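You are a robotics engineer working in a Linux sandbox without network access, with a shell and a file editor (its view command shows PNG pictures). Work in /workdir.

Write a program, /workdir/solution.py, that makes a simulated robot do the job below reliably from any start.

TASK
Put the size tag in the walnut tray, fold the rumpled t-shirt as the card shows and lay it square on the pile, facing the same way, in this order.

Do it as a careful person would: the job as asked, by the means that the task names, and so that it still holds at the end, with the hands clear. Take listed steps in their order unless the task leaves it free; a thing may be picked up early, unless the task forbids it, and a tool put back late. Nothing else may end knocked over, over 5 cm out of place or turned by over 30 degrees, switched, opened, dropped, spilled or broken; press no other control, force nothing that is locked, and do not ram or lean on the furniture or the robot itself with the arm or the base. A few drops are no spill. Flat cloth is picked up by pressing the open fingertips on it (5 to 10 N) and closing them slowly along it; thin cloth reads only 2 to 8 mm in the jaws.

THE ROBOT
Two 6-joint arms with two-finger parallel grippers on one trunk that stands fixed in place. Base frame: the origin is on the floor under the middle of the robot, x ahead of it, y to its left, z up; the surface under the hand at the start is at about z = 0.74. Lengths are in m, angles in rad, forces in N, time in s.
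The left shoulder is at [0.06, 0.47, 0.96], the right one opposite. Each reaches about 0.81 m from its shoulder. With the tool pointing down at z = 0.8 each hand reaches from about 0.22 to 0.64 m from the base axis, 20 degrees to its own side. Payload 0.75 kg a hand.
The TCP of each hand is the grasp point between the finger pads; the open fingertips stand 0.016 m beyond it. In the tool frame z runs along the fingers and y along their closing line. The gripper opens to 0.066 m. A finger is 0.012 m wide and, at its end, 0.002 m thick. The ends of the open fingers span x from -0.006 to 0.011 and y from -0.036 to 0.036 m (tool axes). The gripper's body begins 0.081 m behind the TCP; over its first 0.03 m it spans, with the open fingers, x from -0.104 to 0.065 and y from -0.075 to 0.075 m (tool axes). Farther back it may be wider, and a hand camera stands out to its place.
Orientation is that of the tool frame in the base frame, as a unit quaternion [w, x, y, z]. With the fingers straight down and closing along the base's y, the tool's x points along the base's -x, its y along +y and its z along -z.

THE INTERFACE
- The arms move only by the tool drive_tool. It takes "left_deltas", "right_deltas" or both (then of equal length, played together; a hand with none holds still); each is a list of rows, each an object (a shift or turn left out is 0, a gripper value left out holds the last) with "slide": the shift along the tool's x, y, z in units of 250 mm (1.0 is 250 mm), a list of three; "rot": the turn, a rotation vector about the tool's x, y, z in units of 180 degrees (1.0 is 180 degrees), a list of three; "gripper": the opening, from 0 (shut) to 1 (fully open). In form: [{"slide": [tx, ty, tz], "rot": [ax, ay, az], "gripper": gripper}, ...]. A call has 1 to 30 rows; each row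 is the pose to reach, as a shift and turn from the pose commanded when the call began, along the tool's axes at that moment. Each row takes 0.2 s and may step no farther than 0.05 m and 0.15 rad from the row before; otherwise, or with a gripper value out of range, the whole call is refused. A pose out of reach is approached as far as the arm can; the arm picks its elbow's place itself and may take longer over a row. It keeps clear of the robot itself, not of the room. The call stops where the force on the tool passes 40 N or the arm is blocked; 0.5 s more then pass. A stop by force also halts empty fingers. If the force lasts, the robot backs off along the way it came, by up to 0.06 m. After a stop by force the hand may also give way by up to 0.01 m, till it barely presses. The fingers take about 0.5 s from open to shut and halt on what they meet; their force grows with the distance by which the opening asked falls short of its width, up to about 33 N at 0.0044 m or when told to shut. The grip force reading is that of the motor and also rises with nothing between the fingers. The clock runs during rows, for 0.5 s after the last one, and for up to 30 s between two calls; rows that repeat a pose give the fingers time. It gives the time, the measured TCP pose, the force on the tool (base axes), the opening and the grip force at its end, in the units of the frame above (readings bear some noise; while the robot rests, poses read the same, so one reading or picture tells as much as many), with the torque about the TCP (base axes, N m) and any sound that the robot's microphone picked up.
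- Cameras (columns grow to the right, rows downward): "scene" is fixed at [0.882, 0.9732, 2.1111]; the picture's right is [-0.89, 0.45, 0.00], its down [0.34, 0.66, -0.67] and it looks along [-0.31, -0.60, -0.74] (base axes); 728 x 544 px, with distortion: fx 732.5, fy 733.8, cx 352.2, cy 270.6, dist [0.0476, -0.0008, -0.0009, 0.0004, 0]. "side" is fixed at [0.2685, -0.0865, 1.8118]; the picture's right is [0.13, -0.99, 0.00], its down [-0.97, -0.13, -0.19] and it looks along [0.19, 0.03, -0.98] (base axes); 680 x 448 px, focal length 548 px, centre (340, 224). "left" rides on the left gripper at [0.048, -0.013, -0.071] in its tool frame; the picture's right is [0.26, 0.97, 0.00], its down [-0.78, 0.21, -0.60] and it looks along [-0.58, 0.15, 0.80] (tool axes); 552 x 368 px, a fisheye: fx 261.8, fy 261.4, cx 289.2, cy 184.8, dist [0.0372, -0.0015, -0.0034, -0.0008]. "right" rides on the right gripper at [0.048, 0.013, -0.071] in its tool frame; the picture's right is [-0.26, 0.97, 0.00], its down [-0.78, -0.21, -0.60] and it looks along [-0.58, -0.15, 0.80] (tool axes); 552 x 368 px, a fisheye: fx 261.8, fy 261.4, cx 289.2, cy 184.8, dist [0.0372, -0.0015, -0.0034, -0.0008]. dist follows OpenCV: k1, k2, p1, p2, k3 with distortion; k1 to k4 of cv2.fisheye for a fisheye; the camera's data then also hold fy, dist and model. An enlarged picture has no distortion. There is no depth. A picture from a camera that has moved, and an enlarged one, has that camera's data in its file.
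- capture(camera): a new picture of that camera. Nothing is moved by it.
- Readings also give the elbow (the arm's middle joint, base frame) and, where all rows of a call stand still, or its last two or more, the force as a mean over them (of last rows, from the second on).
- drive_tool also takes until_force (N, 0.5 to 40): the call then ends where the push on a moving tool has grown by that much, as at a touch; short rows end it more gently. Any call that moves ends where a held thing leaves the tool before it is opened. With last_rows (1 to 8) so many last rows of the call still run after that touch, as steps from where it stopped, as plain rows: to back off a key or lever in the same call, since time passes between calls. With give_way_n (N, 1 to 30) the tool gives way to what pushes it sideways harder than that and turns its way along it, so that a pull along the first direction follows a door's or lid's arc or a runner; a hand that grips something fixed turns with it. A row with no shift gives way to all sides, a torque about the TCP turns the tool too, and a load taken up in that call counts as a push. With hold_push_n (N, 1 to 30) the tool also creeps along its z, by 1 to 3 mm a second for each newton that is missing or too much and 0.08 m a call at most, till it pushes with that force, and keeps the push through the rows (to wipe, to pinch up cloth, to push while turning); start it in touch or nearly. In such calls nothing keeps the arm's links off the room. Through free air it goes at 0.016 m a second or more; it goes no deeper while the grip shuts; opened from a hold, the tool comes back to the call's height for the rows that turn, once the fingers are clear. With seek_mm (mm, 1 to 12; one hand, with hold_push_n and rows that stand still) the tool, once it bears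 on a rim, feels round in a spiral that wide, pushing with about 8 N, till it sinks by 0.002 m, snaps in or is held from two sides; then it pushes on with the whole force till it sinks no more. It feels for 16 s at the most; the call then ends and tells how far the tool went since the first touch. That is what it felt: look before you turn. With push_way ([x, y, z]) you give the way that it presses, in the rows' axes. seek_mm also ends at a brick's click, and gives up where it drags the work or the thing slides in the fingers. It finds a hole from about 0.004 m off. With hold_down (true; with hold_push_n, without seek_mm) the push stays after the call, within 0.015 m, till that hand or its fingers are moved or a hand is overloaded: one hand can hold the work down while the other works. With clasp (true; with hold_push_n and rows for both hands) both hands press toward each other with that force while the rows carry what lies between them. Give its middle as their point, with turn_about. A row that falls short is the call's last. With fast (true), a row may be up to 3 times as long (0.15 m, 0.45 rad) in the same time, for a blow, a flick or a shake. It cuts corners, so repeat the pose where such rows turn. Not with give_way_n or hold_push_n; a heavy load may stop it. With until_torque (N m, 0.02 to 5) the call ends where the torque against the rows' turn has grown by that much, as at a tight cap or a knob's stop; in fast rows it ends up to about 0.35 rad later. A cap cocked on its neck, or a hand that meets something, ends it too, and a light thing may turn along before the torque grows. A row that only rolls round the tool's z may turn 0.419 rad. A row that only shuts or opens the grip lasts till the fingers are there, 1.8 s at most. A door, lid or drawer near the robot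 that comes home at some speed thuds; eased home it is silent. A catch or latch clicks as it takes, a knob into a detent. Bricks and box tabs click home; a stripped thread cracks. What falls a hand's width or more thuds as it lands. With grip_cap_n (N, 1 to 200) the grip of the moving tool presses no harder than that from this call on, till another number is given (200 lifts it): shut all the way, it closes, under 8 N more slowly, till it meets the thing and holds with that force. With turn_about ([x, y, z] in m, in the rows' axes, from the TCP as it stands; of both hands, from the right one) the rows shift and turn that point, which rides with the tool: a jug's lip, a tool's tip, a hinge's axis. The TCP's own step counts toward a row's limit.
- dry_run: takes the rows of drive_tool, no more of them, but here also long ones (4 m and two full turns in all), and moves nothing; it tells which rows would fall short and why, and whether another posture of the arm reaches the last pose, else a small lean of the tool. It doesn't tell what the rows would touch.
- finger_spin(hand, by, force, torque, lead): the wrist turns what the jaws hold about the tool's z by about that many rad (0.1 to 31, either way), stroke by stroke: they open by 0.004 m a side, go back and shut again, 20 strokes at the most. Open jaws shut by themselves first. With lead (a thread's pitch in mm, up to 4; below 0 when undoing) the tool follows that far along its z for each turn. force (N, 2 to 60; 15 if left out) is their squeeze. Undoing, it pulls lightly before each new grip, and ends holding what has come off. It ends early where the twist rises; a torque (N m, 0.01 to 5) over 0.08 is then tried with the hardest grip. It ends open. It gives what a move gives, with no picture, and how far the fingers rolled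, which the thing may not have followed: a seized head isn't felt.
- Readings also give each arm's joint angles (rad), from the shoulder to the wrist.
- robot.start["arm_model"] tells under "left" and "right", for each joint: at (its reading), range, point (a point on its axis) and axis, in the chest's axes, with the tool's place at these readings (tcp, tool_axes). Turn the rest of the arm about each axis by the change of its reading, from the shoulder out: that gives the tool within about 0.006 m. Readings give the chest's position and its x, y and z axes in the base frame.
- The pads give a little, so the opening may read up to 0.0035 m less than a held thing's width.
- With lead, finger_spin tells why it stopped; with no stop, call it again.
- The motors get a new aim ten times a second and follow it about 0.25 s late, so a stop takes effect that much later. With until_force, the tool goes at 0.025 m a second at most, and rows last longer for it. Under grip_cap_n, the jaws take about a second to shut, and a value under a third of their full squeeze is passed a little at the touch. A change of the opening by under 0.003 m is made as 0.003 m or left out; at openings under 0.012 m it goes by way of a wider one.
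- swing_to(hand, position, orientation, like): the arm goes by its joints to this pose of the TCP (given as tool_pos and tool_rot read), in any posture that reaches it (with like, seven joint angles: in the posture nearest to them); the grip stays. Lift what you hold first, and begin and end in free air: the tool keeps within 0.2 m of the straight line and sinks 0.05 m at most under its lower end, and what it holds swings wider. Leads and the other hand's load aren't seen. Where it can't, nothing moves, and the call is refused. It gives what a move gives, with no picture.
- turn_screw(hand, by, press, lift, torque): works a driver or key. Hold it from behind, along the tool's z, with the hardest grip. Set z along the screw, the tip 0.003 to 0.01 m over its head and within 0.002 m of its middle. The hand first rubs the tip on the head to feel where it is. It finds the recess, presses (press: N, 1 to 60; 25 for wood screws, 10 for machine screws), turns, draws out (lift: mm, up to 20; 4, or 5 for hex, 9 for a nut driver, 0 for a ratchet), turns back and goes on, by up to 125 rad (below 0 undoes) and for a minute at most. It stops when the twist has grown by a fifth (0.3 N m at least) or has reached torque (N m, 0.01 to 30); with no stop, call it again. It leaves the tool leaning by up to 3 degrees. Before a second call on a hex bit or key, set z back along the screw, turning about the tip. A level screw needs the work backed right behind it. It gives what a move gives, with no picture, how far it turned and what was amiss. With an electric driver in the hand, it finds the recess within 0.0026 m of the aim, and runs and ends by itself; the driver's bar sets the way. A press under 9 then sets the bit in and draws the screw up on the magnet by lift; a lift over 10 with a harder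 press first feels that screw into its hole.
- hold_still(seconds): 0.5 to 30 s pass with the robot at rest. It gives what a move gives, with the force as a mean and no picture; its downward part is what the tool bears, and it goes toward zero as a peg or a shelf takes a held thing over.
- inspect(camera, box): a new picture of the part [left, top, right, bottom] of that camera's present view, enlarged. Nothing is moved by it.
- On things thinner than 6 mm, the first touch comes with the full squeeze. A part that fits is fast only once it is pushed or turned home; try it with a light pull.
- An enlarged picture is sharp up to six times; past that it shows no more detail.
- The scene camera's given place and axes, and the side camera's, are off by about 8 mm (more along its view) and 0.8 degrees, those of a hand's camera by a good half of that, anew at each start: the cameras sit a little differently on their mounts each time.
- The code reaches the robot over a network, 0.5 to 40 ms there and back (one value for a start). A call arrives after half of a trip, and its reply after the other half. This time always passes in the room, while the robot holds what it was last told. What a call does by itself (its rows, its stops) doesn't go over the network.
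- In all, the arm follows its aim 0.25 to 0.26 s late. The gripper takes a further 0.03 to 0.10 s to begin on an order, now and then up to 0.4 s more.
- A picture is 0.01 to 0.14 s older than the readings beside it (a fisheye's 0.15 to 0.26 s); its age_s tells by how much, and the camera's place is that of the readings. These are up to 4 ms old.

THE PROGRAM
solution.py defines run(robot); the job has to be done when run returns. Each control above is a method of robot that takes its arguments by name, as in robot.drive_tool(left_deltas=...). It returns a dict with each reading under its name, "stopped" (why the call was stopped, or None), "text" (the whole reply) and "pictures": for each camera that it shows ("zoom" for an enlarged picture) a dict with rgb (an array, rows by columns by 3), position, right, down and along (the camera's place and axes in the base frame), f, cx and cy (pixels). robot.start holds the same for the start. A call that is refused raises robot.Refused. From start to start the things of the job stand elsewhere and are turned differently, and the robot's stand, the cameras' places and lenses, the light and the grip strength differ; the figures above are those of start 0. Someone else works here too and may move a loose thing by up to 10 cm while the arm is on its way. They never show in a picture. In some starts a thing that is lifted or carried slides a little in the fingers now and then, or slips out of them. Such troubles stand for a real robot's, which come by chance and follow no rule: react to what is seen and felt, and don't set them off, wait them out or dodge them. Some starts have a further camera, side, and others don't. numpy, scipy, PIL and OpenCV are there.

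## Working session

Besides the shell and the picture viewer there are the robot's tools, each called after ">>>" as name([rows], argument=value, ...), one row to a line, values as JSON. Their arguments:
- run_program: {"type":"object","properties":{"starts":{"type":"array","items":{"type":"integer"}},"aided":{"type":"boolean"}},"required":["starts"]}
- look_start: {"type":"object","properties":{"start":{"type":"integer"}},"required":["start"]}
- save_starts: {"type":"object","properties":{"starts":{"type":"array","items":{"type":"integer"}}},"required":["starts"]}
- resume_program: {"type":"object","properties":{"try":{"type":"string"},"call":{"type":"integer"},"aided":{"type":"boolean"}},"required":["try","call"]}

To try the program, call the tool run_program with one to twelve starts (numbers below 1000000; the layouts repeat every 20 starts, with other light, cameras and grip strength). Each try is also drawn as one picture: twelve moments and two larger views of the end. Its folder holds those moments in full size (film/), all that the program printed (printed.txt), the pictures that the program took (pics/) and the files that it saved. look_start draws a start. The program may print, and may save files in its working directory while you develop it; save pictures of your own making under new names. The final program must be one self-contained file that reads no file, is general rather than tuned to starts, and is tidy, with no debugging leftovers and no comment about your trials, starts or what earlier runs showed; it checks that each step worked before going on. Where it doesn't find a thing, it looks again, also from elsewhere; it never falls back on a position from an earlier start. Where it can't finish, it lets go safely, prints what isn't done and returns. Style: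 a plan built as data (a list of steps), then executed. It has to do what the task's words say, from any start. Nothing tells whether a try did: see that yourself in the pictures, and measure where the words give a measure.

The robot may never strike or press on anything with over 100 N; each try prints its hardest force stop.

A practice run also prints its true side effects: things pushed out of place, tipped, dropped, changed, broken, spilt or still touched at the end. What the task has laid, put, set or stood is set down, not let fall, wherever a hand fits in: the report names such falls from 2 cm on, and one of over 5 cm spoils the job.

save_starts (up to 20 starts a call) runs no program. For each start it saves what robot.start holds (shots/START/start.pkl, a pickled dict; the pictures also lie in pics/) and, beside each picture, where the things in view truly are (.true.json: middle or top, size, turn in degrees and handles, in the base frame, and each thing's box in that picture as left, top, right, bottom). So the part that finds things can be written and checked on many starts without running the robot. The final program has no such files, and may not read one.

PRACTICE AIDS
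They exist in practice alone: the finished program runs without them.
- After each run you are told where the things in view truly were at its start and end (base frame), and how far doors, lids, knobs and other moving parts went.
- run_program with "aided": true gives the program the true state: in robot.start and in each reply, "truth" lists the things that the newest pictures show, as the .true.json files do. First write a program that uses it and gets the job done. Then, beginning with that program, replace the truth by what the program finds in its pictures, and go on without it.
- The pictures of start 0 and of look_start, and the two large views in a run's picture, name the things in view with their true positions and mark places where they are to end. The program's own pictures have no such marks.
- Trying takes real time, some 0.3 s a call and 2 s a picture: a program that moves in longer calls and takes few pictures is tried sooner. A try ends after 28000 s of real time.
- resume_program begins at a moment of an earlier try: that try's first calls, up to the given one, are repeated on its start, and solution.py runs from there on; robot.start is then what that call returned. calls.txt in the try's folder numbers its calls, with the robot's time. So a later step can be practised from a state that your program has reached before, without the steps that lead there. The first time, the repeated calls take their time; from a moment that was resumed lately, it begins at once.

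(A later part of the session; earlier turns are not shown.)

```bash
cd /workdir/dev; cat parts/30_map.py parts/35_find.py parts/36_shirt.py
```

```text
# ---------------------------------------------------------------- the table from above


class Eye:
    """What is known of one hand camera: its free field, and the table's colour in its pictures."""

    def __init__(self, views):
        self.field = clear_field(views)
        patch = Grid((0.32, 0.6), (-0.6, 0.6), 0.01)
        samples = []
        for view in views:
            colour, seen = patch.sample(view, self.tints(view), TABLE, self.field)
            colour = colour[seen > 0.6]
            samples.append(colour[colour[:, 2] > np.percentile(colour[:, 2], 40)] if len(colour) else colour)
        self.table = np.median(np.vstack(samples), axis=0)

    @staticmethod
    def tints(view):
        """Per pixel, as logarithms: green over red, blue over green, and brightness."""
        red, green, blue = np.moveaxis(np.log(cv2.GaussianBlur(view.rgb.astype(np.float32), (0, 0), 0.7) + 8), 2, 0)
        return np.dstack([green - red, blue - green, (red + green + blue) / 3])


class Grid:
    """Square cells over a part of the table; rows run along x, columns along y."""

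    def __init__(self, xs, ys, cell=0.002):
        self.cell, self.origin = cell, vec(xs[0], ys[0])
        self.xy = np.dstack(np.meshgrid(np.arange(*xs, cell), np.arange(*ys, cell), indexing="ij"))

    @classmethod
    def around(cls, xy, radius, cell=0.002):
        return cls((xy[0] - radius, xy[0] + radius), (xy[1] - radius, xy[1] + radius), cell)

    def sample(self, view, image, z, field):
        """An image laid on the plane at height z, and how steeply each cell is seen (0: not at all)."""
        points = np.dstack([self.xy, np.full(self.xy.shape[:2], z)])
        u, v = np.moveaxis(view.pixels(points).astype(np.float32), 2, 0)
        inside = cv2.remap(field.astype(np.float32), u, v, cv2.INTER_LINEAR) > 0.99
        return cv2.remap(image, u, v, cv2.INTER_LINEAR), inside * unit(view.arm.camera(view)[0] - points)[..., 2]

    def read(self, layer, points):
        index = np.moveaxis((np.asarray(points) - self.origin) / self.cell, -1, 0)
        return ndimage.map_coordinates(layer.astype(np.float32), index.reshape(2, -1), order=1, mode="nearest").reshape(index.shape[1:])

    def opened(self, mask, radius):
        size = 2 * int(round(radius / self.cell)) + 1
        disc = cv2.getStructuringElement(cv2.MORPH_ELLIPSE, (size, size))
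        return cv2.morphologyEx(mask.astype(np.uint8), cv2.MORPH_OPEN, disc) > 0

    def distance(self, mask):
        """Signed distance to a mask's outline, positive outside."""
        outside, inside = ndimage.distance_transform_edt(~mask), ndimage.distance_transform_edt(mask)
        return np.where(mask, 0.5 - inside, outside - 0.5) * self.cell

    def blobs(self, mask, least=0.0):
        """The mask's connected parts of at least that area, largest first, their holes filled."""
        labels, count = ndimage.label(mask)
        areas = np.bincount(labels.ravel(), minlength=count + 1)[1:] * self.cell**2
        return [ndimage.binary_fill_holes(labels == i + 1) for i in np.argsort(-areas) if areas[i] >= least]

    def outline(self, mask):
        contours, _ = cv2.findContours(mask.astype(np.uint8), cv2.RETR_EXTERNAL, cv2.CHAIN_APPROX_NONE)
        return max(contours, key=len)[:, 0, ::-1] * self.cell + self.origin

    def area(self, mask):
        return mask.sum() * self.cell**2


class Chart:
    """Several views laid on one plane. Colours are given against the table's."""

    def __init__(self, grid, views, eyes, z):
        self.grid, layers, steep = grid, [], []
        for view in views:
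            eye = eyes[view.hand]
            layer, seen = grid.sample(view, eye.tints(view), z, eye.field)
            layers.append(layer - eye.table)
            steep.append(np.where(seen > 0.5, seen, 0))
        layers, steep = np.array(layers), np.array(steep)
        weights = steep**12
        self.seen = steep.max(0) > 0
        self.green, self.blue, self.light = np.moveaxis((layers * weights[..., None]).sum(0) / (weights.sum(0)[..., None] + 1e-12), 2, 0)
        self.least_green = np.where(steep > 0, layers[..., 0], np.inf).min(0)
        self.cloth = self.seen & (self.green > 0.24)
        self.footprint = self.seen & (self.least_green > 0.18)


# ---------------------------------------------------------------- finding things


class Box:
    """A rectangle on the table: its middle, the heading of its length, and its length and width."""

    def __init__(self, middle, angle, size):
        self.middle, self.angle, self.size = np.asarray(middle, float), float(angle), np.asarray(size, float)

    @classmethod
    def about(cls, points):
        middle, size, degrees = cv2.minAreaRect(np.float32(points))
        angle = np.radians(degrees) + (np.pi / 2 if size[0] < size[1] else 0)
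        return cls(middle, wrap(angle, np.pi), sorted(size, reverse=True))

    @property
    def axes(self):
        return np.array([way(self.angle), way(self.angle + np.pi / 2)])

    def local(self, points):
        return (np.asarray(points) - self.middle) @ self.axes.T

    def world(self, along, across):
        return self.middle + np.stack(np.broadcast_arrays(along, across), -1) @ self.axes

    def distance(self, points):
        """Signed distance to the outline, positive outside."""
        beyond = np.abs(self.local(points)) - self.size / 2
        return np.linalg.norm(np.maximum(beyond, 0), axis=-1) + np.minimum(beyond.max(-1), 0)

    def fitted(self, outline, give=0.003):
        """This box drawn onto an outline, heedless of rounded corners and bits that stick out."""
        start = np.r_[self.middle, self.angle, self.size]
        x = least_squares(lambda x: Box(x[:2], x[2], x[3:]).distance(outline), start, loss="cauchy", f_scale=give).x
        return Box(x[:2], x[2], x[3:])


def commonest(values, width):
    values = np.asarray(values)
    near = np.abs(values[:, None] - values) < width
    return float(np.median(values[near[near.sum(1).argmax()]]))


def find_tray(chart):
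    """The dark reddish square."""
    grid = chart.grid
    wood = chart.seen & (chart.green < -0.09) & (chart.light < -0.35)
    for blob in grid.blobs(grid.opened(ndimage.binary_fill_holes(wood), 0.012), 0.006):
        box = Box.about(grid.outline(blob))
        if 0.1 < box.size[1] and box.size[0] < 0.17 and grid.area(blob) > 0.75 * box.size.prod():
            return box.fitted(grid.outline(blob))
    return None


def find_pile(chart):
    """The green rectangle with a light print on it, its heading towards the collar."""
    grid = chart.grid
    found = []
    for blob in grid.blobs(grid.opened(chart.cloth, 0.002), 0.02):
        outline = grid.outline(blob)
        box = Box.about(outline).fitted(outline)
        found.append((grid.area(blob & ~chart.cloth) - 0.1 * np.abs(box.distance(outline)).mean(), box, outline))
    if not found:
        return None
    _, box, outline = max(found, key=lambda f: f[0])
    along, across = box.local(outline).T
    ends = [(along * end > 0.35 * box.size[0]) & (np.abs(across) < 0.42 * box.size[1]) for end in (1, -1)]
    waviness = [np.std(along[end] - np.polyval(np.polyfit(across[end], along[end], 1), across[end])) for end in ends]
    return box if waviness[0] >= waviness[1] else Box(box.middle, wrap(box.angle + np.pi), box.size)


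def find_tag(chart, within):
    """The light wooden oblong with dark lettering, somewhere in a mask."""
    grid = chart.grid
    wood = np.clip((-chart.blue - chart.green) / 0.08, -1, 1) * (chart.green < 0.1) - (chart.green >= 0.1)
    score = np.where(chart.seen, wood, 0).astype(np.float32)
    reach = int(0.07 / grid.cell)
    offsets = np.dstack(np.mgrid[-reach : reach + 1, -reach : reach + 1]) * grid.cell
    best = (-np.inf, None)
    for angle in np.arange(0, np.pi, np.pi / 60):
        distance = Box((0, 0), angle, TAG_SIZE[:2]).distance(offsets)
        inside, ring = distance < 0, (distance > 0.002) & (distance < 0.012)
        match = cv2.filter2D(score, -1, np.float32(inside / inside.sum() - ring / ring.sum()), borderType=cv2.BORDER_REPLICATE)
        match = np.where(within, match, -np.inf)
        index = np.unravel_index(match.argmax(), match.shape)
        if match[index] > best[0]:
            best = (match[index], Box(grid.xy[index], wrap(angle, np.pi), TAG_SIZE[:2]))
    return best


def find_tips(grid, mask, arm=0.035):
    """The sharp corners of a mask's outline: place, the heading into the cloth, and their angle."""
    outline = ndimage.gaussian_filter1d(grid.outline(mask), 1.0, axis=0, mode="wrap")
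    steps = int(arm / grid.cell / 1.1)
    before, after = unit(np.roll(outline, steps, 0) - outline), unit(np.roll(outline, -steps, 0) - outline)
    inward = unit(before + after)
    angle = np.arccos(np.clip((before * after).sum(1), -1, 1))
    angle[grid.read(mask, outline + 0.01 * inward) < 0.5] = np.pi
    sharpest = (angle == ndimage.minimum_filter1d(angle, 2 * steps + 1, mode="wrap")) & (angle < 2.2)
    return [(outline[i], heading(inward[i]), angle[i]) for i in np.nonzero(sharpest)[0]]


def straight_edge(points):
    """The line x = slope * y + offset that most of the points lie on, and those points."""
    x, y = np.transpose(points)
    slopes = np.arange(-0.6, 0.61, 0.02)
    offsets = [commonest(x - slope * y, 0.006) for slope in slopes]
    near = np.abs(x - np.outer(slopes, y) - np.c_[offsets]) < 0.007
    on = near[near.sum(1).argmax()]
    return np.polyfit(y[on], x[on], 1), points[on]


def find_brink(chart):
    """What lies short of the table's near edge."""
    grid = chart.grid
    top = grid.opened(chart.seen & ((chart.blue < 0.09) | chart.cloth), 0.012)
    columns = np.nonzero((np.abs(grid.xy[0, :, 1]) < 0.45) & top.any(0))[0]
    (slope, offset), _ = straight_edge(grid.xy[top.argmax(0)[columns], columns])
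    angle = -np.arctan(slope)
    return Box(vec(offset, 0) - way(angle), angle, (2, 4))


def find_card(chart):
    """The foot of the white card that stands at the back, its heading away from the robot, or None."""
    grid = chart.grid
    paper = chart.seen & (chart.blue > 0.09) & (chart.green < 0.2) & (chart.light > -0.7) & (grid.xy[..., 0] > 0.5)
    for blob in grid.blobs(grid.opened(ndimage.binary_closing(paper, iterations=3), 0.01), 0.008):
        columns = np.nonzero(blob.any(0) & (np.abs(grid.xy[0, :, 1]) < 0.5))[0]
        if len(columns) * grid.cell > 0.2:
            (slope, offset), foot = straight_edge(grid.xy[blob.argmax(0)[columns], columns])
            angle, y = -np.arctan(slope), (foot[:, 1].min() + foot[:, 1].max()) / 2
            return Box(vec(slope * y + offset, y) + 0.1 * way(angle), angle, (0.2, np.ptp(foot[:, 1]) / np.cos(angle) + 0.01))
    return None


# ---------------------------------------------------------------- the shirt

# The shirt's own frame: its origin is the back of the neck, "along" runs from the hem up, "across" to the left of that.
HEM, HALF_WIDTH, COLLAR_TIP = -0.415, 0.155, (0.0135, 0.054)
PRINT_MIDDLE = vec(-0.11, 0)
PRINT = [  # the signpost and its caption: along from and to, across from and to, how white
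    (-0.165, -0.1455, -0.049, 0.049, 0.75),
    (-0.14, -0.132, -0.017, 0.017, 1),
    (-0.132, -0.0565, -0.004, 0.004, 1),
    (-0.1065, -0.0875, -0.0235, 0.036, 1),
    (-0.084, -0.063, -0.037, 0.0235, 1),
]


def print_model(points):
    """How white the print is at these points of the shirt's own frame."""
    along, across = np.moveaxis(points, -1, 0)
    depths = [np.minimum(np.minimum(along - a, b - along), np.minimum(across - c, d - across)) for a, b, c, d, _ in PRINT]
    return np.max([white[4] * np.clip(0.5 + depth / 0.005, 0, 1) for depth, white in zip(depths, PRINT)], axis=0)


def find_print(chart, mask):
    """The shirt's own frame as its print tells it, how well the print matches, and how much it is distorted."""
    grid = chart.grid
    green = np.median(chart.green[mask])
    ink = np.float32(np.clip((0.85 * green - chart.green) / (0.6 * green), 0, 1) * (grid.distance(mask) < -0.006))
    ink = cv2.GaussianBlur(ink, (0, 0), 0.001 / grid.cell)
    middle = np.unravel_index(cv2.blur(ink, (int(0.12 / grid.cell),) * 2).argmax(), ink.shape)
    reach = int(0.08 / grid.cell)
    crop = tuple(slice(max(i - 2 * reach, 0), i + 2 * reach) for i in middle)
    offsets = np.dstack(np.mgrid[-reach : reach + 1, -reach : reach + 1]) * grid.cell
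    best = (-np.inf, None, None)
    for angle in np.arange(0, 2 * np.pi, np.pi / 30):
        model = print_model(Box((0, 0), angle, (0, 0)).local(offsets) + PRINT_MIDDLE)
        match = cv2.filter2D(ink[crop], -1, np.float32(model - 0.3), borderType=cv2.BORDER_CONSTANT)
        if match.max() > best[0]:
            best = (match.max(), grid.xy[crop][np.unravel_index(match.argmax(), match.shape)], angle)
    points = Grid((-0.064, 0.062), (-0.058, 0.059)).xy.reshape(-1, 2)
    model = print_model(points + PRINT_MIDDLE)
    upright = Box(best[1], best[2], (0, 0)).axes

    def seen(x):
        return grid.read(ink, best[1] + 0.05 * x[:2] + points @ (np.eye(2) + x[2:].reshape(2, 2)) @ upright)

    x = least_squares(lambda x: np.r_[seen(x - 1) - model, 6 * (x[2:] - 1)], np.ones(6), diff_step=0.01, max_nfev=20).x - 1
    (a, b), (c, d) = np.eye(2) + x[2:].reshape(2, 2)
    frame = Box(best[1] + 0.05 * x[:2], wrap(best[2] + np.arctan2(b - c, a + d)), (0, 0))
    match = float(unit(seen(x) - seen(x).mean()) @ unit(model - model.mean()))
    return Box(frame.world(*-PRINT_MIDDLE), frame.angle, (0, 0)), match, float(max(abs(a - 1), abs(d - 1), abs(b + c)))


class Shirt:
    """The shirt as it lies just now. Its frame is None unless the print shows."""

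    def __init__(self, chart, mask):
        self.grid, self.mask, self.outline = chart.grid, mask, chart.grid.outline(mask)
        frame, self.match, self.distortion = find_print(chart, mask)
        self.frame = frame if self.match > 0.65 else None

    def extent(self, across):
        """From where to where the cloth reaches along the line at this distance from the middle."""
        along = np.arange(-0.5, 0.1, 0.001)
        along = along[self.grid.read(self.mask, self.frame.world(along, across)) > 0.5]
        if len(along) == 0:
            raise Failed("the shirt is not spread")
        return along[0], along[-1]

    def lower_edge(self, width=0.09):
        """The hem or fold across from the collar: its place, its slope, and how far it strays from straight."""
        across = np.linspace(-width, width, 19)
        along = np.array([self.extent(a)[0] for a in across])
        slope, place = np.polyfit(across, along, 1)
        return place, slope, np.abs(along - slope * across - place).max()

    def collar_tip(self, side):
        points, usual = self.frame.local(self.outline), vec(COLLAR_TIP[0], side * COLLAR_TIP[1])
        near = points[np.linalg.norm(points - usual, axis=1) < 0.025]
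        return near[np.argmax(near @ (1, 0.2 * side))] if len(near) else usual

    def shoulder(self, side, across):
        """A spot just inside the shoulder's edge."""
        tip = self.collar_tip(side)
        across = tip[1] + side * (across - COLLAR_TIP[1])
        return self.frame.world(min(self.extent(across)[1], tip[0] - 0.012) - 0.018, across)
```

```bash
cd /workdir/dev; cat parts/40_body.py parts/50_cloth.py
```

```text
# ---------------------------------------------------------------- moving


class Body:
    """Moves both hands through true poses, clear of each other and of the room, and takes their pictures."""

    LEANS = np.mgrid[-22:23, -22:23].reshape(2, -1).T * 0.06
    LEANS = np.pad(LEANS[np.argsort(np.linalg.norm(LEANS, axis=1))], ((0, 0), (4, 0)))

    def __init__(self, robot):
        self.robot, self.state = robot, robot.start
        self.arms = {hand: Arm(hand) for hand in HANDS}
        self.asked = {hand: self.reading(hand) for hand in HANDS}
        self.grips = {hand: 1.0 for hand in HANDS}
        self.unsure = set()
        self.room = {"stand": (Box((-0.2, 0), 0, (0.77, 2)), 0.835), "table": (Box((0, 0), 0, (4, 4)), TABLE)}

    def reading(self, hand):
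        return np.array(self.state[hand + "_tool_pos"], float), from_quaternion(self.state[hand + "_tool_rot"])

    def pose(self, hand):
        return self.arms[hand].true_pose(*self.reading(hand))

    def aim(self, hand):
        return self.arms[hand].true_pose(*self.asked[hand])

    def opening(self, hand):
        return self.state[hand + "_opening"]

    def view(self, hand):
        return View(hand, self.arms[hand], self.robot.capture(camera=hand)["pictures"][hand], *self.reading(hand))

    def clear(self, poses, grip):
        middles, radii = hand_balls(poses, grip)
        gaps = [np.hypot(np.maximum(box.distance(middles[..., :2]), 0), np.maximum(middles[..., 2] - top, 0)) for box, top in self.room.values()]
        return (np.min(gaps, axis=0) > radii + 0.003).all(-1)

    def fits(self, hand, poses, grip):
        return self.arms[hand].reaches(poses) & self.clear(poses, grip)

    def eased(self, hand, pose, grip):
        """The pose with the least further lean that brings it within reach and clear of the room, or None."""
        for leans in np.split(self.LEANS, [1, 120, 600]):
            good = self.fits(hand, pose + leans, grip)
            if good.any():
                return pose + leans[good.argmax()]
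        return None

    def move(self, ways, grip=None, step=0.045, rest=0):
        """Takes each hand through its poses, all in step. False if the robot stopped on the way."""
        width = max(self.grips[hand] for hand in ways) if grip is None else grip
        rows, last = [], {hand: self.aim(hand) for hand in ways}
        for goals in zip(*ways.values()):
            goals = dict(zip(ways, goals))
            rows += [self._settled(wanted, width) for wanted in self._between(last, goals, step)]
            last = goals
        return self._drive(rows + rows[-1:] * rest, grip)

    def nudge(self, poses, step=0.007):
        """A short, slow move straight to these poses, for working in touch."""
        return self._drive(self._between({hand: self.aim(hand) for hand in poses}, poses, step), None)

    def set_grip(self, hands, grip):
        return self._drive([{hand: self.aim(hand) for hand in hands}], grip)

    def _settled(self, wanted, grip):
        """The wanted poses, leaning as far as reach, the room and the other hand make it needful."""
        poses = {hand: wanted[hand] if hand in wanted else self.aim(hand) for hand in HANDS}
        across = np.r_[np.zeros(4), unit(poses["right"][:2] - poses["left"][:2])]
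        for lean in np.arange(0, 0.9, 0.06):
            poses.update({hand: self.eased(hand, pose + SIGN[hand] * lean * across, grip) for hand, pose in wanted.items()})
            if any(pose is None for pose in poses.values()):
                break
            if hands_gap(poses["left"], poses["right"], grip) > 0.008:
                return {hand: poses[hand] for hand in wanted}
        raise Failed("no room or reach for " + " and ".join(f"the {h} hand at {np.round(p[:3], 2)}" for h, p in wanted.items()))

    @staticmethod
    def _between(start, end, step):
        spans = {hand: end[hand] - start[hand] for hand in end}
        count = max(max(np.linalg.norm(s[:3]) / step, np.linalg.norm(s[3:]) / 0.13) for s in spans.values())
        count = max(1, int(np.ceil(count)))
        return [{hand: start[hand] + i / count * span for hand, span in spans.items()} for i in range(1, count + 1)]

    def _drive(self, rows, grip):
        """Sends rows of true poses, split where a step would be too long for the robot."""
        path = [{hand: self.asked[hand] for hand in rows[0]}]
        for row in rows:
            start, end = path[-1], {hand: self.arms[hand].frame_to_ask(pose) for hand, pose in row.items()}
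            hops = {hand: (end[hand][0] - pos, rotvec_of(rot.T @ end[hand][1])) for hand, (pos, rot) in start.items()}
            count = 1 + int(max(max(np.linalg.norm(d) / 0.0495, np.linalg.norm(r) / 0.149) for d, r in hops.values()))
            for part in np.arange(1, count + 1) / count:
                path.append({h: (start[h][0] + part * d, start[h][1] @ turn(part * r)) for h, (d, r) in hops.items()})
        return all(self._call(path[i : i + 30], grip) for i in range(1, len(path), 30))

    def _call(self, path, grip):
        calls = {}
        for hand in path[0]:
            pos, rot = self.asked[hand]
            frames = [row[hand] for row in path]
            deltas = [{"slide": (rot.T @ (p - pos) / 0.25).tolist(), "rot": (rotvec_of(rot.T @ r) / np.pi).tolist()} for p, r in frames]
            calls[hand + "_deltas"] = deltas if grip is None else [dict(delta, gripper=float(grip)) for delta in deltas]
            self.grips[hand] = self.grips[hand] if grip is None else grip
        self.state = self.robot.drive_tool(**calls)
        astray = any(np.linalg.norm(self.reading(hand)[0] - pos) > 0.035 for hand, (pos, _) in path[-1].items())
        if self.state["stopped"] or astray:
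            self.asked.update({hand: self.reading(hand) for hand in path[-1]})
            self.unsure.update(path[-1])
            return False
        self.asked.update(path[-1])
        return True

    def realign(self):
        """After a stop, makes the robot's commanded pose the one that is reckoned with here."""
        while self.unsure:
            hand = self.unsure.pop()
            pos, rot = self.asked[hand]
            quaternion = np.roll(Rotation.from_matrix(rot).as_quat(), 1)
            like = list(self.state[hand + "_joint angles"])
            self.state = self.robot.swing_to(hand=hand, position=pos.tolist(), orientation=quaternion.tolist(), like=like)


def mirrored(hand, x, y, z, yaw, lean, middle=0.0):
    """A pose given for the left hand, or its mirror image about y = middle for the right one."""
    s = SIGN[hand]
    return pose_at((x, middle + s * y), z, s * yaw, lean * way(s * yaw))


SURVEY = [
    (0.28, 0.14, 1.03, -0.4, -0.15),
    (0.40, 0.15, 1.08, -0.9, 0.0),
    (0.52, 0.14, 1.02, -0.5, 0.45),
    (0.40, 0.17, 0.95, -1.2, 0.1),
    (0.46, 0.30, 1.03, -0.9, 0.0),
    (0.44, 0.44, 1.08, 0.0, -0.05),
    (0.33, 0.36, 0.96, 0.3, 0.0),
    (0.26, 0.44, 1.08, -0.1, -0.25),
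    (0.30, 0.28, 1.10, -0.7, -0.35),
]


# ---------------------------------------------------------------- handling cloth


def level_poses(body, hand, xy, z, ridge, grip, turning=0.0):
    """Poses with both fingertips on a surface about xy, and how far each is from upright and from closing across ridge."""
    bearing = body.arms[hand].bearing(xy)
    yaw, lean = (a.ravel() for a in np.meshgrid(bearing + np.arange(-2.4, 2.41, 0.1), np.arange(-0.72, 0.9, 0.04)))
    ahead = np.c_[np.cos(yaw), np.sin(yaw)]
    height = z + 0.016 * np.cos(lean) + 0.006 * np.abs(np.sin(lean))
    poses = np.c_[xy - 0.016 * np.sin(lean)[:, None] * ahead, height, yaw, lean[:, None] * ahead]
    good = body.fits(hand, poses, grip) & body.arms[hand].reaches(shifted(poses, -0.012 * UP))
    cost = np.abs(wrap(yaw - ridge, np.pi)) + 0.5 * np.abs(lean) + 0.05 * np.abs(yaw - bearing)
    cost += np.maximum(np.abs(yaw + turning - bearing) - 2.2, 0)
    return poses[good], cost[good]


def pinch_poses(body, spots, z, grip, turning=0.0):
    """The best poses for pinching at each hand's spot (place, heading of the ridge to be raised), or None."""
    options = {hand: level_poses(body, hand, xy, z, ridge, grip, turning) for hand, (xy, ridge) in spots.items()}
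    if any(len(cost) == 0 for _, cost in options.values()):
        return None
    if len(spots) == 1:
        return {hand: poses[cost.argmin()] for hand, (poses, cost) in options.items()}
    (left, left_cost), (right, right_cost) = options["left"], options["right"]
    order = np.argsort(left_cost[:, None] ** 2 + right_cost**2, axis=None)[:60000]
    for chunk in np.array_split(order, 1 + len(order) // 1500):
        i, j = np.divmod(chunk, len(right))
        good = hands_gap(left[i], right[j], grip) > 0.016
        if good.any():
            return {"left": left[i[good.argmax()]], "right": right[j[good.argmax()]]}
    return None


def press_down(body, poses, grip, firm=0.0028):
    """Lowers the open fingertips from just above their poses until each hand bears on the surface."""
    body.move({h: [shifted(p, 0.04 * UP), shifted(p, 0.024 * UP), shifted(p, 0.008 * UP)] for h, p in poses.items()}, grip)
    goals = {h: shifted(p, body.aim(h)[:3] - body.pose(h)[:3] - 0.002 * UP) for h, p in poses.items()}
    for _ in range(4):
        before = {h: body.pose(h)[2] - body.aim(h)[2] for h in goals}
        if not body.nudge(goals):
            return
        lag = {h: body.pose(h)[2] - body.aim(h)[2] - before[h] for h in goals}
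        TRACE("press", {h: (body.pose(h)[:3] - poses[h][:3], round(float(lag[h]), 4), body.state[h + "_force"]) for h in goals})
        goals = {h: shifted(body.aim(h), -0.004 * UP) for h in goals if lag[h] < firm}
        if not goals:
            return


def pinch(body, spots, z=TABLE, grip=0.5, turning=0.0, least=0.0007):
    """Pinches the cloth at each hand's spot; a hand that gets less than least tries again, wider. True if all then hold."""
    poses = pinch_poses(body, spots, z, grip, turning)
    if poses is None:
        raise Failed("the cloth lies out of reach")
    TRACE("poses", poses)
    body.move({h: [raised(p, z + 0.13)] for h, p in poses.items()}, grip)
    for attempt in range(3):
        press_down(body, poses, min(grip + 0.12 * attempt, 1.0), 0.0028 + 0.0006 * attempt)
        for _ in range(3):
            if body.set_grip(list(poses), 0.0) and all(body.opening(h) < 0.02 for h in poses):
                break
        TRACE("pinch", body.state["clock"], {h: (body.opening(h), body.pose(h)[:3] - poses[h][:3]) for h in poses})
        poses = {h: p for h, p in poses.items() if body.opening(h) < least}
        if not poses or attempt == 2:
            break
        body.set_grip(list(poses), grip)
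        body.nudge({h: shifted(body.aim(h), 0.03 * UP) for h in poses}, 0.02)
    return holding(body, spots)


def lay_course(length, room=1.0, drag=0.025, low=0.02):
    """Distances from the end and heights that lay hanging cloth out flat behind the hands."""
    course = [(0.95 * length + drag, length + 0.045), (0.86 * length + drag, length - 0.015), (0.66 * length + 0.7 * drag, 0.62 * length + 0.01)]
    course += [(0.29 * length, 0.19 * length + 0.012), (0.146 * length, low + 0.017), (0, low)]
    return [(-min(back, room), up) for back, up in course]


def drape(body, end, line, toward, course, z=TABLE, span=None, stretch=0.005):
    """Lifts the edge that both hands hold, turns it to the heading line (right hand to left) and takes it through a course."""
    held = {h: body.pose(h)[:2] for h in HANDS}
    start, first = heading(held["left"] - held["right"]), (held["left"] + held["right"]) / 2
    turning, half = wrap(line - start), np.linalg.norm(held["left"] - held["right"]) / 2
    span = half + stretch if span is None else span / 2
    top, height = (first + end + course[0][0] * toward) / 2, z + course[0][1] + 0.015 - TABLE
    lift, lay = {}, {}
    for hand in HANDS:
        pose, side = body.aim(hand), SIGN[hand]
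        bearing = body.arms[hand].bearing(end + side * span * way(line))
        yaw = bearing + np.clip(pose[3] + turning - bearing, -2.3, 2.3)
        lift[hand] = [shifted(pose, 0.055 * UP)]
        for part, go, rise in ((0.0, 0.2, 0.55), (0.25, 0.6, 0.9), (1.0, 1.0, 1.0)):
            xy = first + go * (top - first) + side * (half + go * (span - half)) * way(start + part * turning)
            lift[hand].append(pose_at(xy, TABLE + rise * height, pose[3] + part * (yaw - pose[3]), (1 - go) * pose[4:]))
        lay[hand] = [pose_at(end + out * toward + side * span * way(line), z + up, yaw) for out, up in course]
    done = body.move({h: lift[h] + lay[h] for h in HANDS}, step=0.04)
    TRACE("draped", done, [body.opening(h) for h in HANDS], {h: body.pose(h) - lay[h][-1] for h in HANDS})
    return done


def holding(body, hands):
    return all(body.opening(h) > 0.0007 for h in hands)


def let_go(body, hands, grip=0.45, wipe=None):
    """Opens, strokes the pinched ridge flat by wipe, and draws back along the fingers."""
    body.set_grip(hands, grip)
    ways = {}
    if wipe is not None:
        body.move({h: [shifted(body.aim(h), at(wipe, 0.003))] for h in hands}, step=0.02)
    for hand in hands:
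        back = shifted(body.aim(hand), -0.03 * frame_of(body.aim(hand))[1][:, 2])
        ways[hand] = [back, shifted(back, 0.08 * UP)]
    body.move(ways)


def TRACE(*a):
    pass
```

```bash
cd /workdir/dev; cat devkit.py; cat exp022.py
```

```text
import os, builtins, pickle, time, numpy as np
import core as C
from core import *
np.set_printoptions(precision=4,suppress=True,linewidth=220)
_log=None
def log(*a):
    global _log
    if _log is None: _log=open('log.txt','w')
    builtins.print(*a,file=_log); _log.flush()
def startno(): return int(os.getcwd().split('start')[-1].split('_')[0])
def things(tr):
    T={}
    for t in (tr['things'] if isinstance(tr,dict) else tr or []):
        if 'top' in t: continue
        n=t['name']; T['shirt' if n.startswith('rumpled') else ('top' if t['centre'][2]>0.76 else 'bottom') if n.startswith('folded') else n]=t
    return T
class Spy:
    """wraps the robot: keeps the newest truth and logs stops"""
    def __init__(s,r): s.r=r; s.start=r.start; s.Refused=r.Refused; s.T=things(r.start.get('truth'))
    def __getattr__(s,n):
        f=getattr(s.r,n)
        def g(**k):
            o=f(**k); s.T.update(things(o.get('truth')))
            if o.get('stopped'): log('  STOPPED',n,o['clock'],o['stopped'])
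            if n=='drive_tool':
                extra=[l for l in o['text'].split('\n') if l and not l.startswith(('left_','right_','chest','clock','left joints','right joints','stopped','stops so far','truth'))]
                if extra: log('  note',o['clock'],str(extra)[:300])
            return o
        return g
def save(name,obj): pickle.dump(obj,open(name+'.pkl','wb'))
def guarded(f):
    def run(robot):
        import traceback
        T0=time.time()
        try: f(Spy(robot))
        except Exception: log('CRASH',traceback.format_exc()); builtins.print('CRASH')
        log('real',round(time.time()-T0))
    return run
C.TRACE=log
LOOK=[(0.33,0.16,1.09,-1.65,-0.2),(0.45,0.15,1.09,-1.55,0.2)]
def perp(d): return vec(-d[1],d[0])
class X:
    """experiment bench"""
    def __init__(s,r):
        s.r=r; s.b=Body(r); s.n=0; s.y0=0.0
    def survey(s):
        b=s.b; V=[]
        for row in SURVEY:
            b.move({h:[mirrored(h,*row)] for h in HANDS},grip=1,rest=1); V+=[b.view(h) for h in HANDS]
        s.eyes={h:Eye([v for v in V if v.hand==h]) for h in HANDS}
        P=calibrate(V,{h:s.eyes[h].field for h in HANDS}); save('cal',(V,dict(s.r.T),P)); s.V=V
        g=Grid((0.12,0.95),(-0.72,0.6),0.003); ch=Chart(g,V,s.eyes,0.742); s.pile=find_pile(ch); b.room['pile']=(s.pile,0.785)
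        s.brink=find_brink(ch); s.edge=s.brink.world(1,0)[0]; s.card=c=find_card(ch); log('edge',s.edge,'t',b.state['clock'],c and (c.middle,c.angle,c.size))
        if c:
            for h in (0.05,0.12,0.19,0.265): b.room[f'card{h}']=(Box(c.world(0.28*(h-0.05),0),c.angle,(0.2-0.56*(h-0.05),max(c.size[1],0.43))),TABLE+h)
    def cloth(s,V,z=0.744,foot=False):
        g=Grid((0.14,0.82),(s.y0-0.4,s.y0+0.4)); ch=Chart(g,V,s.eyes,z)
        return g,g.blobs(g.opened((ch.footprint if foot else ch.cloth)&(s.pile.distance(g.xy)>0.008),0.002))[0]
    def look(s,name,poses=LOOK,z=0.744):
        b=s.b; V=[]; rows=poses if b.aim('left')[0]+b.aim('right')[0]<0.8 else poses[::-1]
        for row in rows:
            if not b.move({h:[mirrored(h,*row,s.y0)] for h in HANDS},grip=1,rest=1): b.move({h:[mirrored(h,*row,s.y0)] for h in HANDS},grip=1,rest=1)
            if b.unsure: log('realign',{h:b.pose(h)-b.aim(h) for h in HANDS}); b.realign(); log('   after',{h:b.pose(h)-b.aim(h) for h in HANDS})
            V+=[b.view(h) for h in HANDS]
        s.n+=1; t=s.r.T.get('shirt'); save(f'look{s.n}_{name}',(V,dict(s.r.T))); s.V=V
        if t: log('==',name,'t',b.state['clock'],'own',t['own_corners'],'neck',t['neck'],'open',t['lies_open'],'top',t['top_z'])
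        s.g,s.m=s.cloth(V,z); s.o=s.g.outline(s.m)
    def marks(s):
        t=s.r.T['shirt']; oc=np.array(t['own_corners'])[:,:2]; n=np.array(t['neck'][:2]); hem=(oc[0]+oc[1])/2
        return oc,n,Box(hem,heading(n-hem),(1,1))
    def hang(s,end,angle,w,L,z=TABLE,yaw=None,lean=0.3,drag=0.0,endlean=None,first=None):
        """lifts what both hands hold and lays it down; the hands' line is across angle, they travel along d=way(angle)*sign(L)"""
        b=s.b; d=way(angle)*np.sign(L); L=abs(L); n=way(angle+np.pi/2); W={}
        rows=[(0.9*L+drag,L+0.06),(0.9*L+drag,L-0.01),(0.68*L+drag*0.7,0.62*L+0.01),(0.29*L,0.19*L+0.012),(0.146*L,0.035),(0,0.018)]
        mid=np.mean([b.aim(h)[:2] for h in HANDS],0); top=end-rows[0][0]*d; half=(mid+top)/2; half[0]=max(half[0],0.34)
        a0=heading(b.aim('left')[:2]-b.aim('right')[:2])-np.pi/2; a0=angle+wrap(a0-angle); w0=np.linalg.norm(b.aim('left')[:2]-b.aim('right')[:2])/2
        for h in HANDS:
            k=SIGN[h]; p=b.aim(h); yw=p[3]+angle-a0 if yaw is None else angle-k*yaw; ln=-k*n*lean; be=b.arms[h].bearing(end+k*w*n); yw=be+np.clip(yw-be,-1.1,1.1)
            W[h]=[raised(p,0.83)]
            for f,xy,zz in ((0.5,(mid+half)/2,0.74+0.6*L+0.03),(1,half,z+L+0.06)):
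                a=a0+f*(angle-a0); W[h].append(pose_at(xy+k*(w0+f*(w-w0))*way(a+np.pi/2),max(zz,0.84),p[3]+f*(yw-p[3]),p[4:]+f*(lean*-k*way(a+np.pi/2)-p[4:])))
            W[h]+=[pose_at(end-back*d+k*w*n,z+up,yw,ln-(0 if endlean is None else endlean*d*max(0,1-back/(0.6*L)))) for back,up in rows]
        ok=b.move(W); log('hung',ok,[b.opening(h) for h in HANDS],{h:b.pose(h)-W[h][-1] for h in HANDS})
    def tips(s):
        g,m=s.cloth(s.V,foot=True); return [t for t in find_tips(g,m) if t[2]<1.8]
    def pair_of(s,tips): return max(((l,r) for l in tips for r in tips if l[0][1]-r[0][1]>0.08),key=lambda p:p[0][0][1]-p[1][0][1]-1.5*(p[0][0][0]+p[1][0][0]))
    def pass1(s,xh):
        l,r=s.pair_of(s.tips()); pinch(s.b,{h:(t[0]+0.012*way(t[1]),t[1]) for h,t in zip(HANDS,(l,r))},grip=0.55,over=0.88)
        s.hang(vec(xh,s.y0),0,0.155,-0.41,yaw=0.8); let_go(s.b,HANDS)
    def pass1_horn(s):
        tips=s.tips(); oc,n,F=s.marks(); A=min(tips,key=lambda t:np.linalg.norm(t[0]-oc[1])); H=min(tips,key=lambda t:np.linalg.norm(t[0]-n)); log('A,H',A,H)
        pinch(s.b,{h:(t[0]+0.011*way(t[1]),t[1]) for h,t in zip(HANDS,(H,A))},grip=0.45,over=0.9)
        s.hang(vec(0.6,s.y0+0.05),0,0.17,0.36,yaw=0.6); let_go(s.b,HANDS)
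    def side_pass(s):
        oc,n,F=s.marks(); pinch(s.b,{'left':(oc[2]+F.axes.T@[-0.008,-0.014],F.angle-1.3),'right':(oc[1]+F.axes.T@[0.012,-0.012],F.angle-0.8)})
        s.hang(vec(0.6,s.y0+0.04),0,0.155,0.36,yaw=0.6); let_go(s.b,HANDS)
    def shoulders(s,xh,a):
        b=s.b; oc,n,F=s.marks(); F=Box(n,F.angle,(1,1)); L=F.local(s.g.xy[s.m]); sp={}; back=[]
        for h in HANDS:
            top=L[:,0]>-0.12; ac=min(a,(L[top,1]*SIGN[h]).max()-0.02); al=L[np.abs(L[:,1]-SIGN[h]*ac)<0.003,0].max()-0.015
            sp[h]=(F.world(al,SIGN[h]*ac),F.angle-1.9*SIGN[h]); back.append((al,ac))
        al,ac=np.array(back).T; w=(np.hypot(ac,0.6*al).mean()); log('shoulder',al,ac,w); pinch(b,sp)
        s.hang(vec(xh+0.41+al.mean()*0.8,s.y0),0,w,0.41+al.mean()*0.6,yaw=0.9,lean=0.2,drag=0.025); let_go(b,HANDS)
    def hem_pass(s,xh,away,corners=True,f=0.0925):
        b=s.b; oc,n,F=s.marks(); c=oc[[0,1]] if away else oc[[1,0]]; sp={}
        for h,p,q in zip(HANDS,c,c[::-1]):
            near=s.g.xy[s.m&(np.linalg.norm(s.g.xy-p,axis=2)<0.04)]; u=unit(near.mean(0)-p); sp[h]=(p+0.016*u,heading(u))
        pinch(b,sp,grip=0.45); k=1 if away else -1
        s.hang(vec(xh-0.014*k,s.y0),0,0.142,0.41*k,yaw=0.8,drag=0.015)
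        if corners:
            W={h:[np.r_[xh-0.018*k,s.y0+SIGN[h]*(0.103+0.039*np.cos(t)),0.76+0.035*np.sin(t),b.aim(h)[3:]] for t in np.linspace(0,np.pi,5)[1:]] for h in HANDS}
            b.move(W,step=0.025); log('corners',{h:b.pose(h)-W[h][-1] for h in HANDS})
        let_go(b,HANDS,0.4)
    def frame(s):
        oc,n,F=s.marks(); L=F.local(s.o); F=Box(F.world(np.percentile(L[np.abs(L[:,1])<0.06,0],15),0),F.angle,(1,1)); return F
    def arc(s,h,to,height,z=0.764,n=6):
        a=s.b.aim(h); p=s.b.pose(h)[:2]
        return [pose_at(p+(to-p)*(1-np.cos(t))/2,0.757+(z-0.757)*t/np.pi+height*np.sin(t),a[3],a[4:]) for t in np.linspace(0,np.pi,n+1)[1:]]
    def sleeve_spot(s,F,k,where):
        L=F.local(s.o)*[1,k]; up=L[L[:,0]>0.2]
        if where=='tip': return up[np.argmax(up[:,1]+0.3*up[:,0])]+[-0.008,-0.016]
        return vec(where,L[np.abs(L[:,0]-where)<0.004,1].max()-0.014)
    def park(s,h): s.b.move({h:[mirrored(h,0.42,0.26,0.93,-0.8,0.1,s.y0)]})
    def sleeves(s,where,f=0.0925):
        b=s.b; F=s.frame()
        for h in HANDS:
            k=SIGN[F.axes[1,1]>0 and h or HANDS[h=='left']]; p=s.sleeve_spot(F,k,where); log('sleeve',h,p)
            pinch(b,{h:(F.world(p[0],k*p[1]),F.angle-0.3*k)},grip=0.45); y=2*f+0.012-(p[1]-0.015)
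            W={h:s.arc(h,F.world(p[0],k*y),0.35*(p[1]-y))}; b.move(W,step=0.035); log('laid',b.pose(h)-W[h][-1],b.opening(h)); let_go(b,[h],0.4); s.park(h)
    def side(s,F,h,f=0.0925):
        b=s.b; k=SIGN[h]; o=HANDS[h=='left']; L=F.local(s.o)*[1,k]; corner=L[np.argmax(L[:,1]-L[:,0])]
        P={o:corner+[0.02,-0.011],h:s.sleeve_spot(F,k,0.3)}; log('side',h,P)
        pinch(b,{n:(F.world(p[0],k*p[1]),F.angle) for n,p in P.items()},grip=0.42); W={}
        for n,p in P.items():
            y=2*f+0.012-(p[1]-0.014); W[n]=s.arc(n,F.world(p[0],k*y),max(0.035,0.35*(p[1]-y)))
        b.move(W,step=0.035); log('laid',{n:b.pose(n)-W[n][-1] for n in W},[b.opening(n) for n in W]); let_go(b,HANDS,0.4)
    def strip(s):
        oc,n,F=s.marks(); B=Box(s.g.xy[s.m].mean(0),F.angle,(0.4,0.185)).fitted(s.o); return B
    def hem(s,total=0.212,sweep=0.015):
        b=s.b; B=s.strip(); L=B.local(s.o); lo=-B.size[0]/2; hi=L[:,0].max(); log('strip',B.middle,np.degrees(B.angle),B.size,hi-lo)
        k=np.sign(B.axes[1,1]); w=0.068
        for inset in (0.014,0.022,0.03,0.04):
            sp={h:(B.world(lo+inset,k*SIGN[h]*w),B.angle+np.pi/2) for h in HANDS}
            if pinch_poses(b,sp,TABLE,0.45): break
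        pinch(b,sp,grip=0.45); end=2*(hi-total)-lo-0.014-(inset+0.015)
        W={h:s.arc(h,B.world(end,k*SIGN[h]*w),0.115,0.772,8) for h in HANDS}
        b.move(W,step=0.04); log('laid',inset,{n:b.pose(n)-W[n][-1] for n in W},[b.opening(n) for n in W])
        b.set_grip(HANDS,0.3); b.move({h:[shifted(b.aim(h),np.r_[sweep*B.axes[0],0.004])] for h in HANDS}); let_go(b,HANDS,0.3)
    def packet(s):
        oc,n,F=s.marks(); c=s.g.xy[s.m].mean(0); B=Box(c,heading(n-c),(0.21,0.185)).fitted(s.o); log('packet',B.middle,np.degrees(B.angle),B.size,np.ptp(B.local(s.o),axis=0)); return B
    def turn(s,end,angle,sign,swap=False,inset=0.008,grip=0.55):
        b=s.b; B=s.packet(); w=B.size[1]/2-0.02; P=[B.world(-B.size[0]/2+inset,k*w) for k in (1,-1)]
        P.sort(key=lambda p:p[0] if swap else -p[1]); pinch(b,{h:(p,B.angle+np.pi/2) for h,p in zip(HANDS,P)},grip=grip,over=0.87)
        s.hang(np.array(end),angle,w+0.002,0.21*sign,drag=0.025,endlean=0.45,lean=0.4); let_go(b,HANDS,0.4)
    def single(s,mode):
        b=s.b; B=s.packet(); t=s.r.T['top']; c=np.array(t['centre'][:2]); Q=Box(c,np.radians(t['yaw_deg'] if 'yaw_deg' in t else np.degrees(s.pile.angle)-90)+np.pi/2,(0.229,0.189)); Q=Box(c,s.pile.angle,(0.229,0.189)); h='right'; b.room.pop('pile')
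        b.move({'left':[mirrored('left',0.4,0.3,1.05,-1.2,0.2)]})
        if mode=='lift':
            pinch(b,{h:(B.world(-B.size[0]/2+0.008,0),B.angle+np.pi/2)},grip=0.55); a=b.aim(h); yw=a[3]+wrap(Q.angle-B.angle)
            W=[raised(a,0.85),pose_at(B.middle,1.03,a[3])]+[pose_at(Q.world(al,0),0.782+up,yw) for al,up in ((0.1,0.26),(0.1,0.2),(0.05,0.14),(-0.045,0.052),(-0.075,0.035),(-0.105,0.02))]
        else:
            loc=vec(0,-1) if mode=='side' else vec(1,-1); p=loc*(B.size/2-0.012); pinch(b,{h:(B.world(*p),B.angle+(0 if mode=='side' else 0.8))},grip=0.55); a=b.aim(h); yw=a[3]+wrap(Q.angle-B.angle); e=Q.world(*p); u=unit(e-a[:2])
            W=[pose_at(a[:2]+0.03*u,0.82,a[3],a[4:]),pose_at(a[:2]+0.07*u,0.845,a[3],a[4:]),pose_at(e-0.06*u,0.845,yw),pose_at(e,0.802,yw)]
        b.move({h:W},step=0.035); let_go(b,[h],0.4); V=[]
        for d in ((-0.1,0.02,0.0),(0.0,-0.05,1.2)):
            b.move({h:[pose_at(c+d[:2],1.06,d[2])]},grip=1,rest=1); V.append(b.view(h))
        s.n+=1; save(f'pile{s.n}_{mode}',(V,dict(s.r.T)))
    def pile_truth(s,name):
        b=s.b; c=np.array(s.r.T['top']['centre'][:2]); b.move({'right':[pose_at(c+[-0.08,-0.03],1.02,0.3)]},grip=1,rest=1); v=b.view('right'); s.n+=1; save(f'pile{s.n}_{name}',([v],dict(s.r.T)))
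        T=s.r.T; log(name,b.state['clock'],{k:(T[k]['centre'],turned(T[k])) for k in ('top','bottom','size tag')}); return Box(T['bottom']['centre'][:2],np.radians(turned(T['bottom']))+np.pi/2,(0.222,0.185))
    def push(s,B,side,shift,spin=0.0,lean=0.3,z=0.009):
        b=s.b; h='right'; nrm=-vec(*side)@B.axes; depth=np.abs(side)@B.size/2; u=unit(shift); c=B.middle-u*depth/(u@nrm); face=heading(nrm); ln=lean*nrm
        if abs(wrap(face-b.arms[h].bearing(c)))>2.5: face=wrap(face+np.pi); ln=ln*0
        tips=lambda p,zz,f=0: pose_at(p-0.016*ln,TABLE+0.016+zz,face+f*spin,ln)
        b.move({h:[tips(c-0.04*nrm,0.1),tips(c-0.035*nrm,0.03),tips(c-0.03*nrm,z)]},grip=1); err=b.aim(h)[:3]-b.pose(h)[:3]; log(' err',err)
        rot=lambda f: turn(UP*spin*f)[:2,:2]
        W=[shifted(tips(B.middle+f*np.array(shift)+rot(f)@(c-0.006*nrm-B.middle),z,f),err*[0,0,1]) for f in np.linspace(0,1,5)]
        b.move({h:W},step=0.025); log(' pushed to',B.middle+shift,np.degrees(B.angle+spin)-90,b.pose(h)-b.aim(h),b.state['right_force'])
        a=b.aim(h); b.move({h:[shifted(a,-0.025*nrm),raised(shifted(a,-0.03*nrm),0.88)]})
    def press_drag(s,xy,z,shift,depth):
        b=s.b; h='right'; P=pinch_poses(b,{h:(xy,1.57)},z,1); b.move({h:[raised(P[h],0.88)]},grip=1); press_down(b,P,1); a=shifted(b.aim(h),-depth*UP)
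        b.nudge({h:a}); log(' force',b.state['right_force']); b.move({h:[shifted(a,shift)]},step=0.02); log(' dragged',shift,b.pose(h)-b.aim(h),b.state['right_force']); b.move({h:[raised(b.aim(h),0.9)]})
def turned(t): return [v for k,v in t.items() if 'deg' in k or 'turn' in k or 'yaw' in k][0]
import sys; sys.path.insert(0,'/workdir/dev')
from devkit import *
class U(X):
    def look(s,name,z=0.744):
        X.look(s,name,z=z); s.S=S=Shirt(Chart(s.g,s.V,s.eyes,z),s.m); F=S.frame
        log('print',round(S.match,2),round(S.distortion,2),F and (F.middle,round(np.degrees(F.angle),1),np.round(S.lower_edge(0.07),4)))
    def far(s,y):
        if not s.card: return 0.69
        f=s.card.world(-0.1,np.array([-1,1])*max(s.card.size[1],0.43)/2)
        return min(0.69,*(np.interp(v,f[:,1],f[:,0])-0.02 for v in (y-0.15,y+0.15)))
    def p1(s):
        g,m=s.cloth(s.V,foot=True); tips=find_tips(g,m)
        l,r=max(((l,r) for l in tips for r in tips if l[0][1]-r[0][1]>0.08),key=lambda p:p[0][0][1]-p[1][0][1]-1.5*(p[0][0][0]+p[1][0][0])-0.05*(p[0][2]+p[1][2]))
        pinch(s.b,{h:(t[0]+0.012*way(t[1]),t[1]) for h,t in zip(HANDS,(l,r))},grip=0.55)
        x=min(max(0.655,s.edge+0.4),s.far(s.y0)); log('hem at',x)
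        drape(s.b,vec(x,s.y0),np.pi/2,vec(1,0),lay_course(0.39,x-0.245),span=0.31); let_go(s.b,HANDS)
    def shoulders(s,P):
        S=s.S; F=S.frame; sp={h:(S.shoulder(-SIGN[h],P['ws']),F.angle+np.pi/2) for h in HANDS}; log('shoulders',{h:F.local(p[0]) for h,p in sp.items()})
        pinch(s.b,sp,grip=0.45); far=min(s.far(s.y0),0.68); x=max(0.25,far-0.39); d=np.linalg.norm(sp['left'][0]-sp['right'][0])
        drape(s.b,vec(x,s.y0),np.pi/2,vec(-1,0),lay_course(0.385,far-x),span=max(d+0.008,2*(P['ws']-0.002))); let_go(s.b,HANDS,0.35,vec(-0.025,0))
    def mid(s,P):
        S=s.S; F=S.frame; place,slope,stray=S.lower_edge(); w=P['w']; u=-P['Lm']
        if abs(place-HEM)<0.02 and stray<0.008: u+=(place-HEM)/2; slope*=0.6
        else: slope=0
        log('mid',u,slope); pinch(s.b,{h:(F.world(u-SIGN[h]*w*slope,-SIGN[h]*w),F.angle+np.pi/2) for h in HANDS},grip=P['gm'])
        drape(s.b,vec(max(0.27,s.edge+0.01)+0.2,s.y0),np.pi/2,vec(1,0),lay_course(0.21,drag=0.02)); let_go(s.b,HANDS,0.35,vec(0.025,0))
    def line(s,w,grip,turning):
        S=s.S; F=S.frame; place,slope,_=S.lower_edge(); a=F.angle-0.5*slope; top=min(-0.034,0.42+2*place-0.018,S.extent(w)[1]-0.016); low=S.extent(w-np.sign(w)*0.004)[0]+0.018
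        G=Box(F.world(-0.11,0),a,(0,0)); c,p=G.world(top+0.11,w),G.world(low+0.11,w); log('line',w,top,low,c,p)
        pinch(s.b,{'right':(c,a),'left':(p,a)},grip=grip,turning=turning,least=0.004); return top,low
    def side(s,P):
        top,low=s.line(-P['f'],P['g'],1.57); xn=max(0.285,s.edge+0.035)
        drape(s.b,vec(xn,0.04+(top-low)/2),np.pi/2,vec(-1,0),lay_course(0.3,min(s.far(0.1),0.64)-xn,0.03,0.024),stretch=0.004); let_go(s.b,HANDS,0.4,vec(-0.025,0))
    def zlay(s,c,P,w,turning):
        top,low=s.line(w,P['g'],turning); W=P['W']; d=0.02; h=P['h']
        course=[(0.13+d,0.36),(0.115+d,0.31),(0.055+d,0.255),(0.03,0.225),(-0.01,h),(0.02,h-0.005),(0.08,h-0.055),(0.128,0.066),(W,P['low'])]
        drape(s.b,vec(*c),np.pi,vec(0,1),[(a-W,u) for a,u in course],stretch=0.004); log('end',s.b.pose('left')[:2],s.b.pose('right')[:2]); let_go(s.b,HANDS,0.4,vec(0,P['wipe']))
    def box(s):
        B=Box(s.g.xy[s.m].mean(0),0,(0.21,0.19)).fitted(s.o); L=B.local(s.o); log('box',B.middle,round(np.degrees(B.angle),1),B.size,L.min(0),L.max(0),'neck',B.local(s.S.frame.middle)); return B
@guarded
def run(r):
    K=startno(); x=U(r); x.survey(); x.y0={11:0.04,2:0.07,7:0.02,8:-0.01,1:0.06}.get(K%20,0.0)
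    base=dict(sh=1,ws=0.105,Lm=0.205,w=0.13,gm=0.42,f=0.1,g=0.72,W=0.17,h=0.175,low=0.028,wipe=0.012,w2=0.087)
    P=dict(base,**{13:{},33:dict(sh=0),53:dict(ws=0.12,g=0.85),11:dict(ws=0.12,wipe=0.025),31:dict(sh=0,g=0.85),8:dict(w=0.11),28:dict(sh=0,wipe=0.0),9:dict(g=0.85,low=0.033,wipe=0.025),29:dict(ws=0.12,w=0.14),7:dict(ws=0.09,wipe=0.0),27:dict(sh=0,w=0.11),1:dict(gm=0.55)}[K]); log(P)
    x.p1(); x.look('pass1')
    if P['sh']: x.shoulders(P); x.look('shoulders')
    x.mid(P); x.look('half',0.747); x.side(P); x.y0=0.08; x.look('side',0.747); c=(max(0.39,x.edge+0.135),0.04+0.04*(K%20 in(11,1)))
    x.zlay(c,P,P['w2'],1.57); x.y0=-0.03; x.look('z1',0.752); B=x.box()
    x.zlay(c,dict(P,wipe=0.025 if P['wipe']<0.02 else 0.012),x.S.frame.local(B.world(0,B.size[1]/2))[1]-0.012,0); x.look('z2',0.752); x.box()
```

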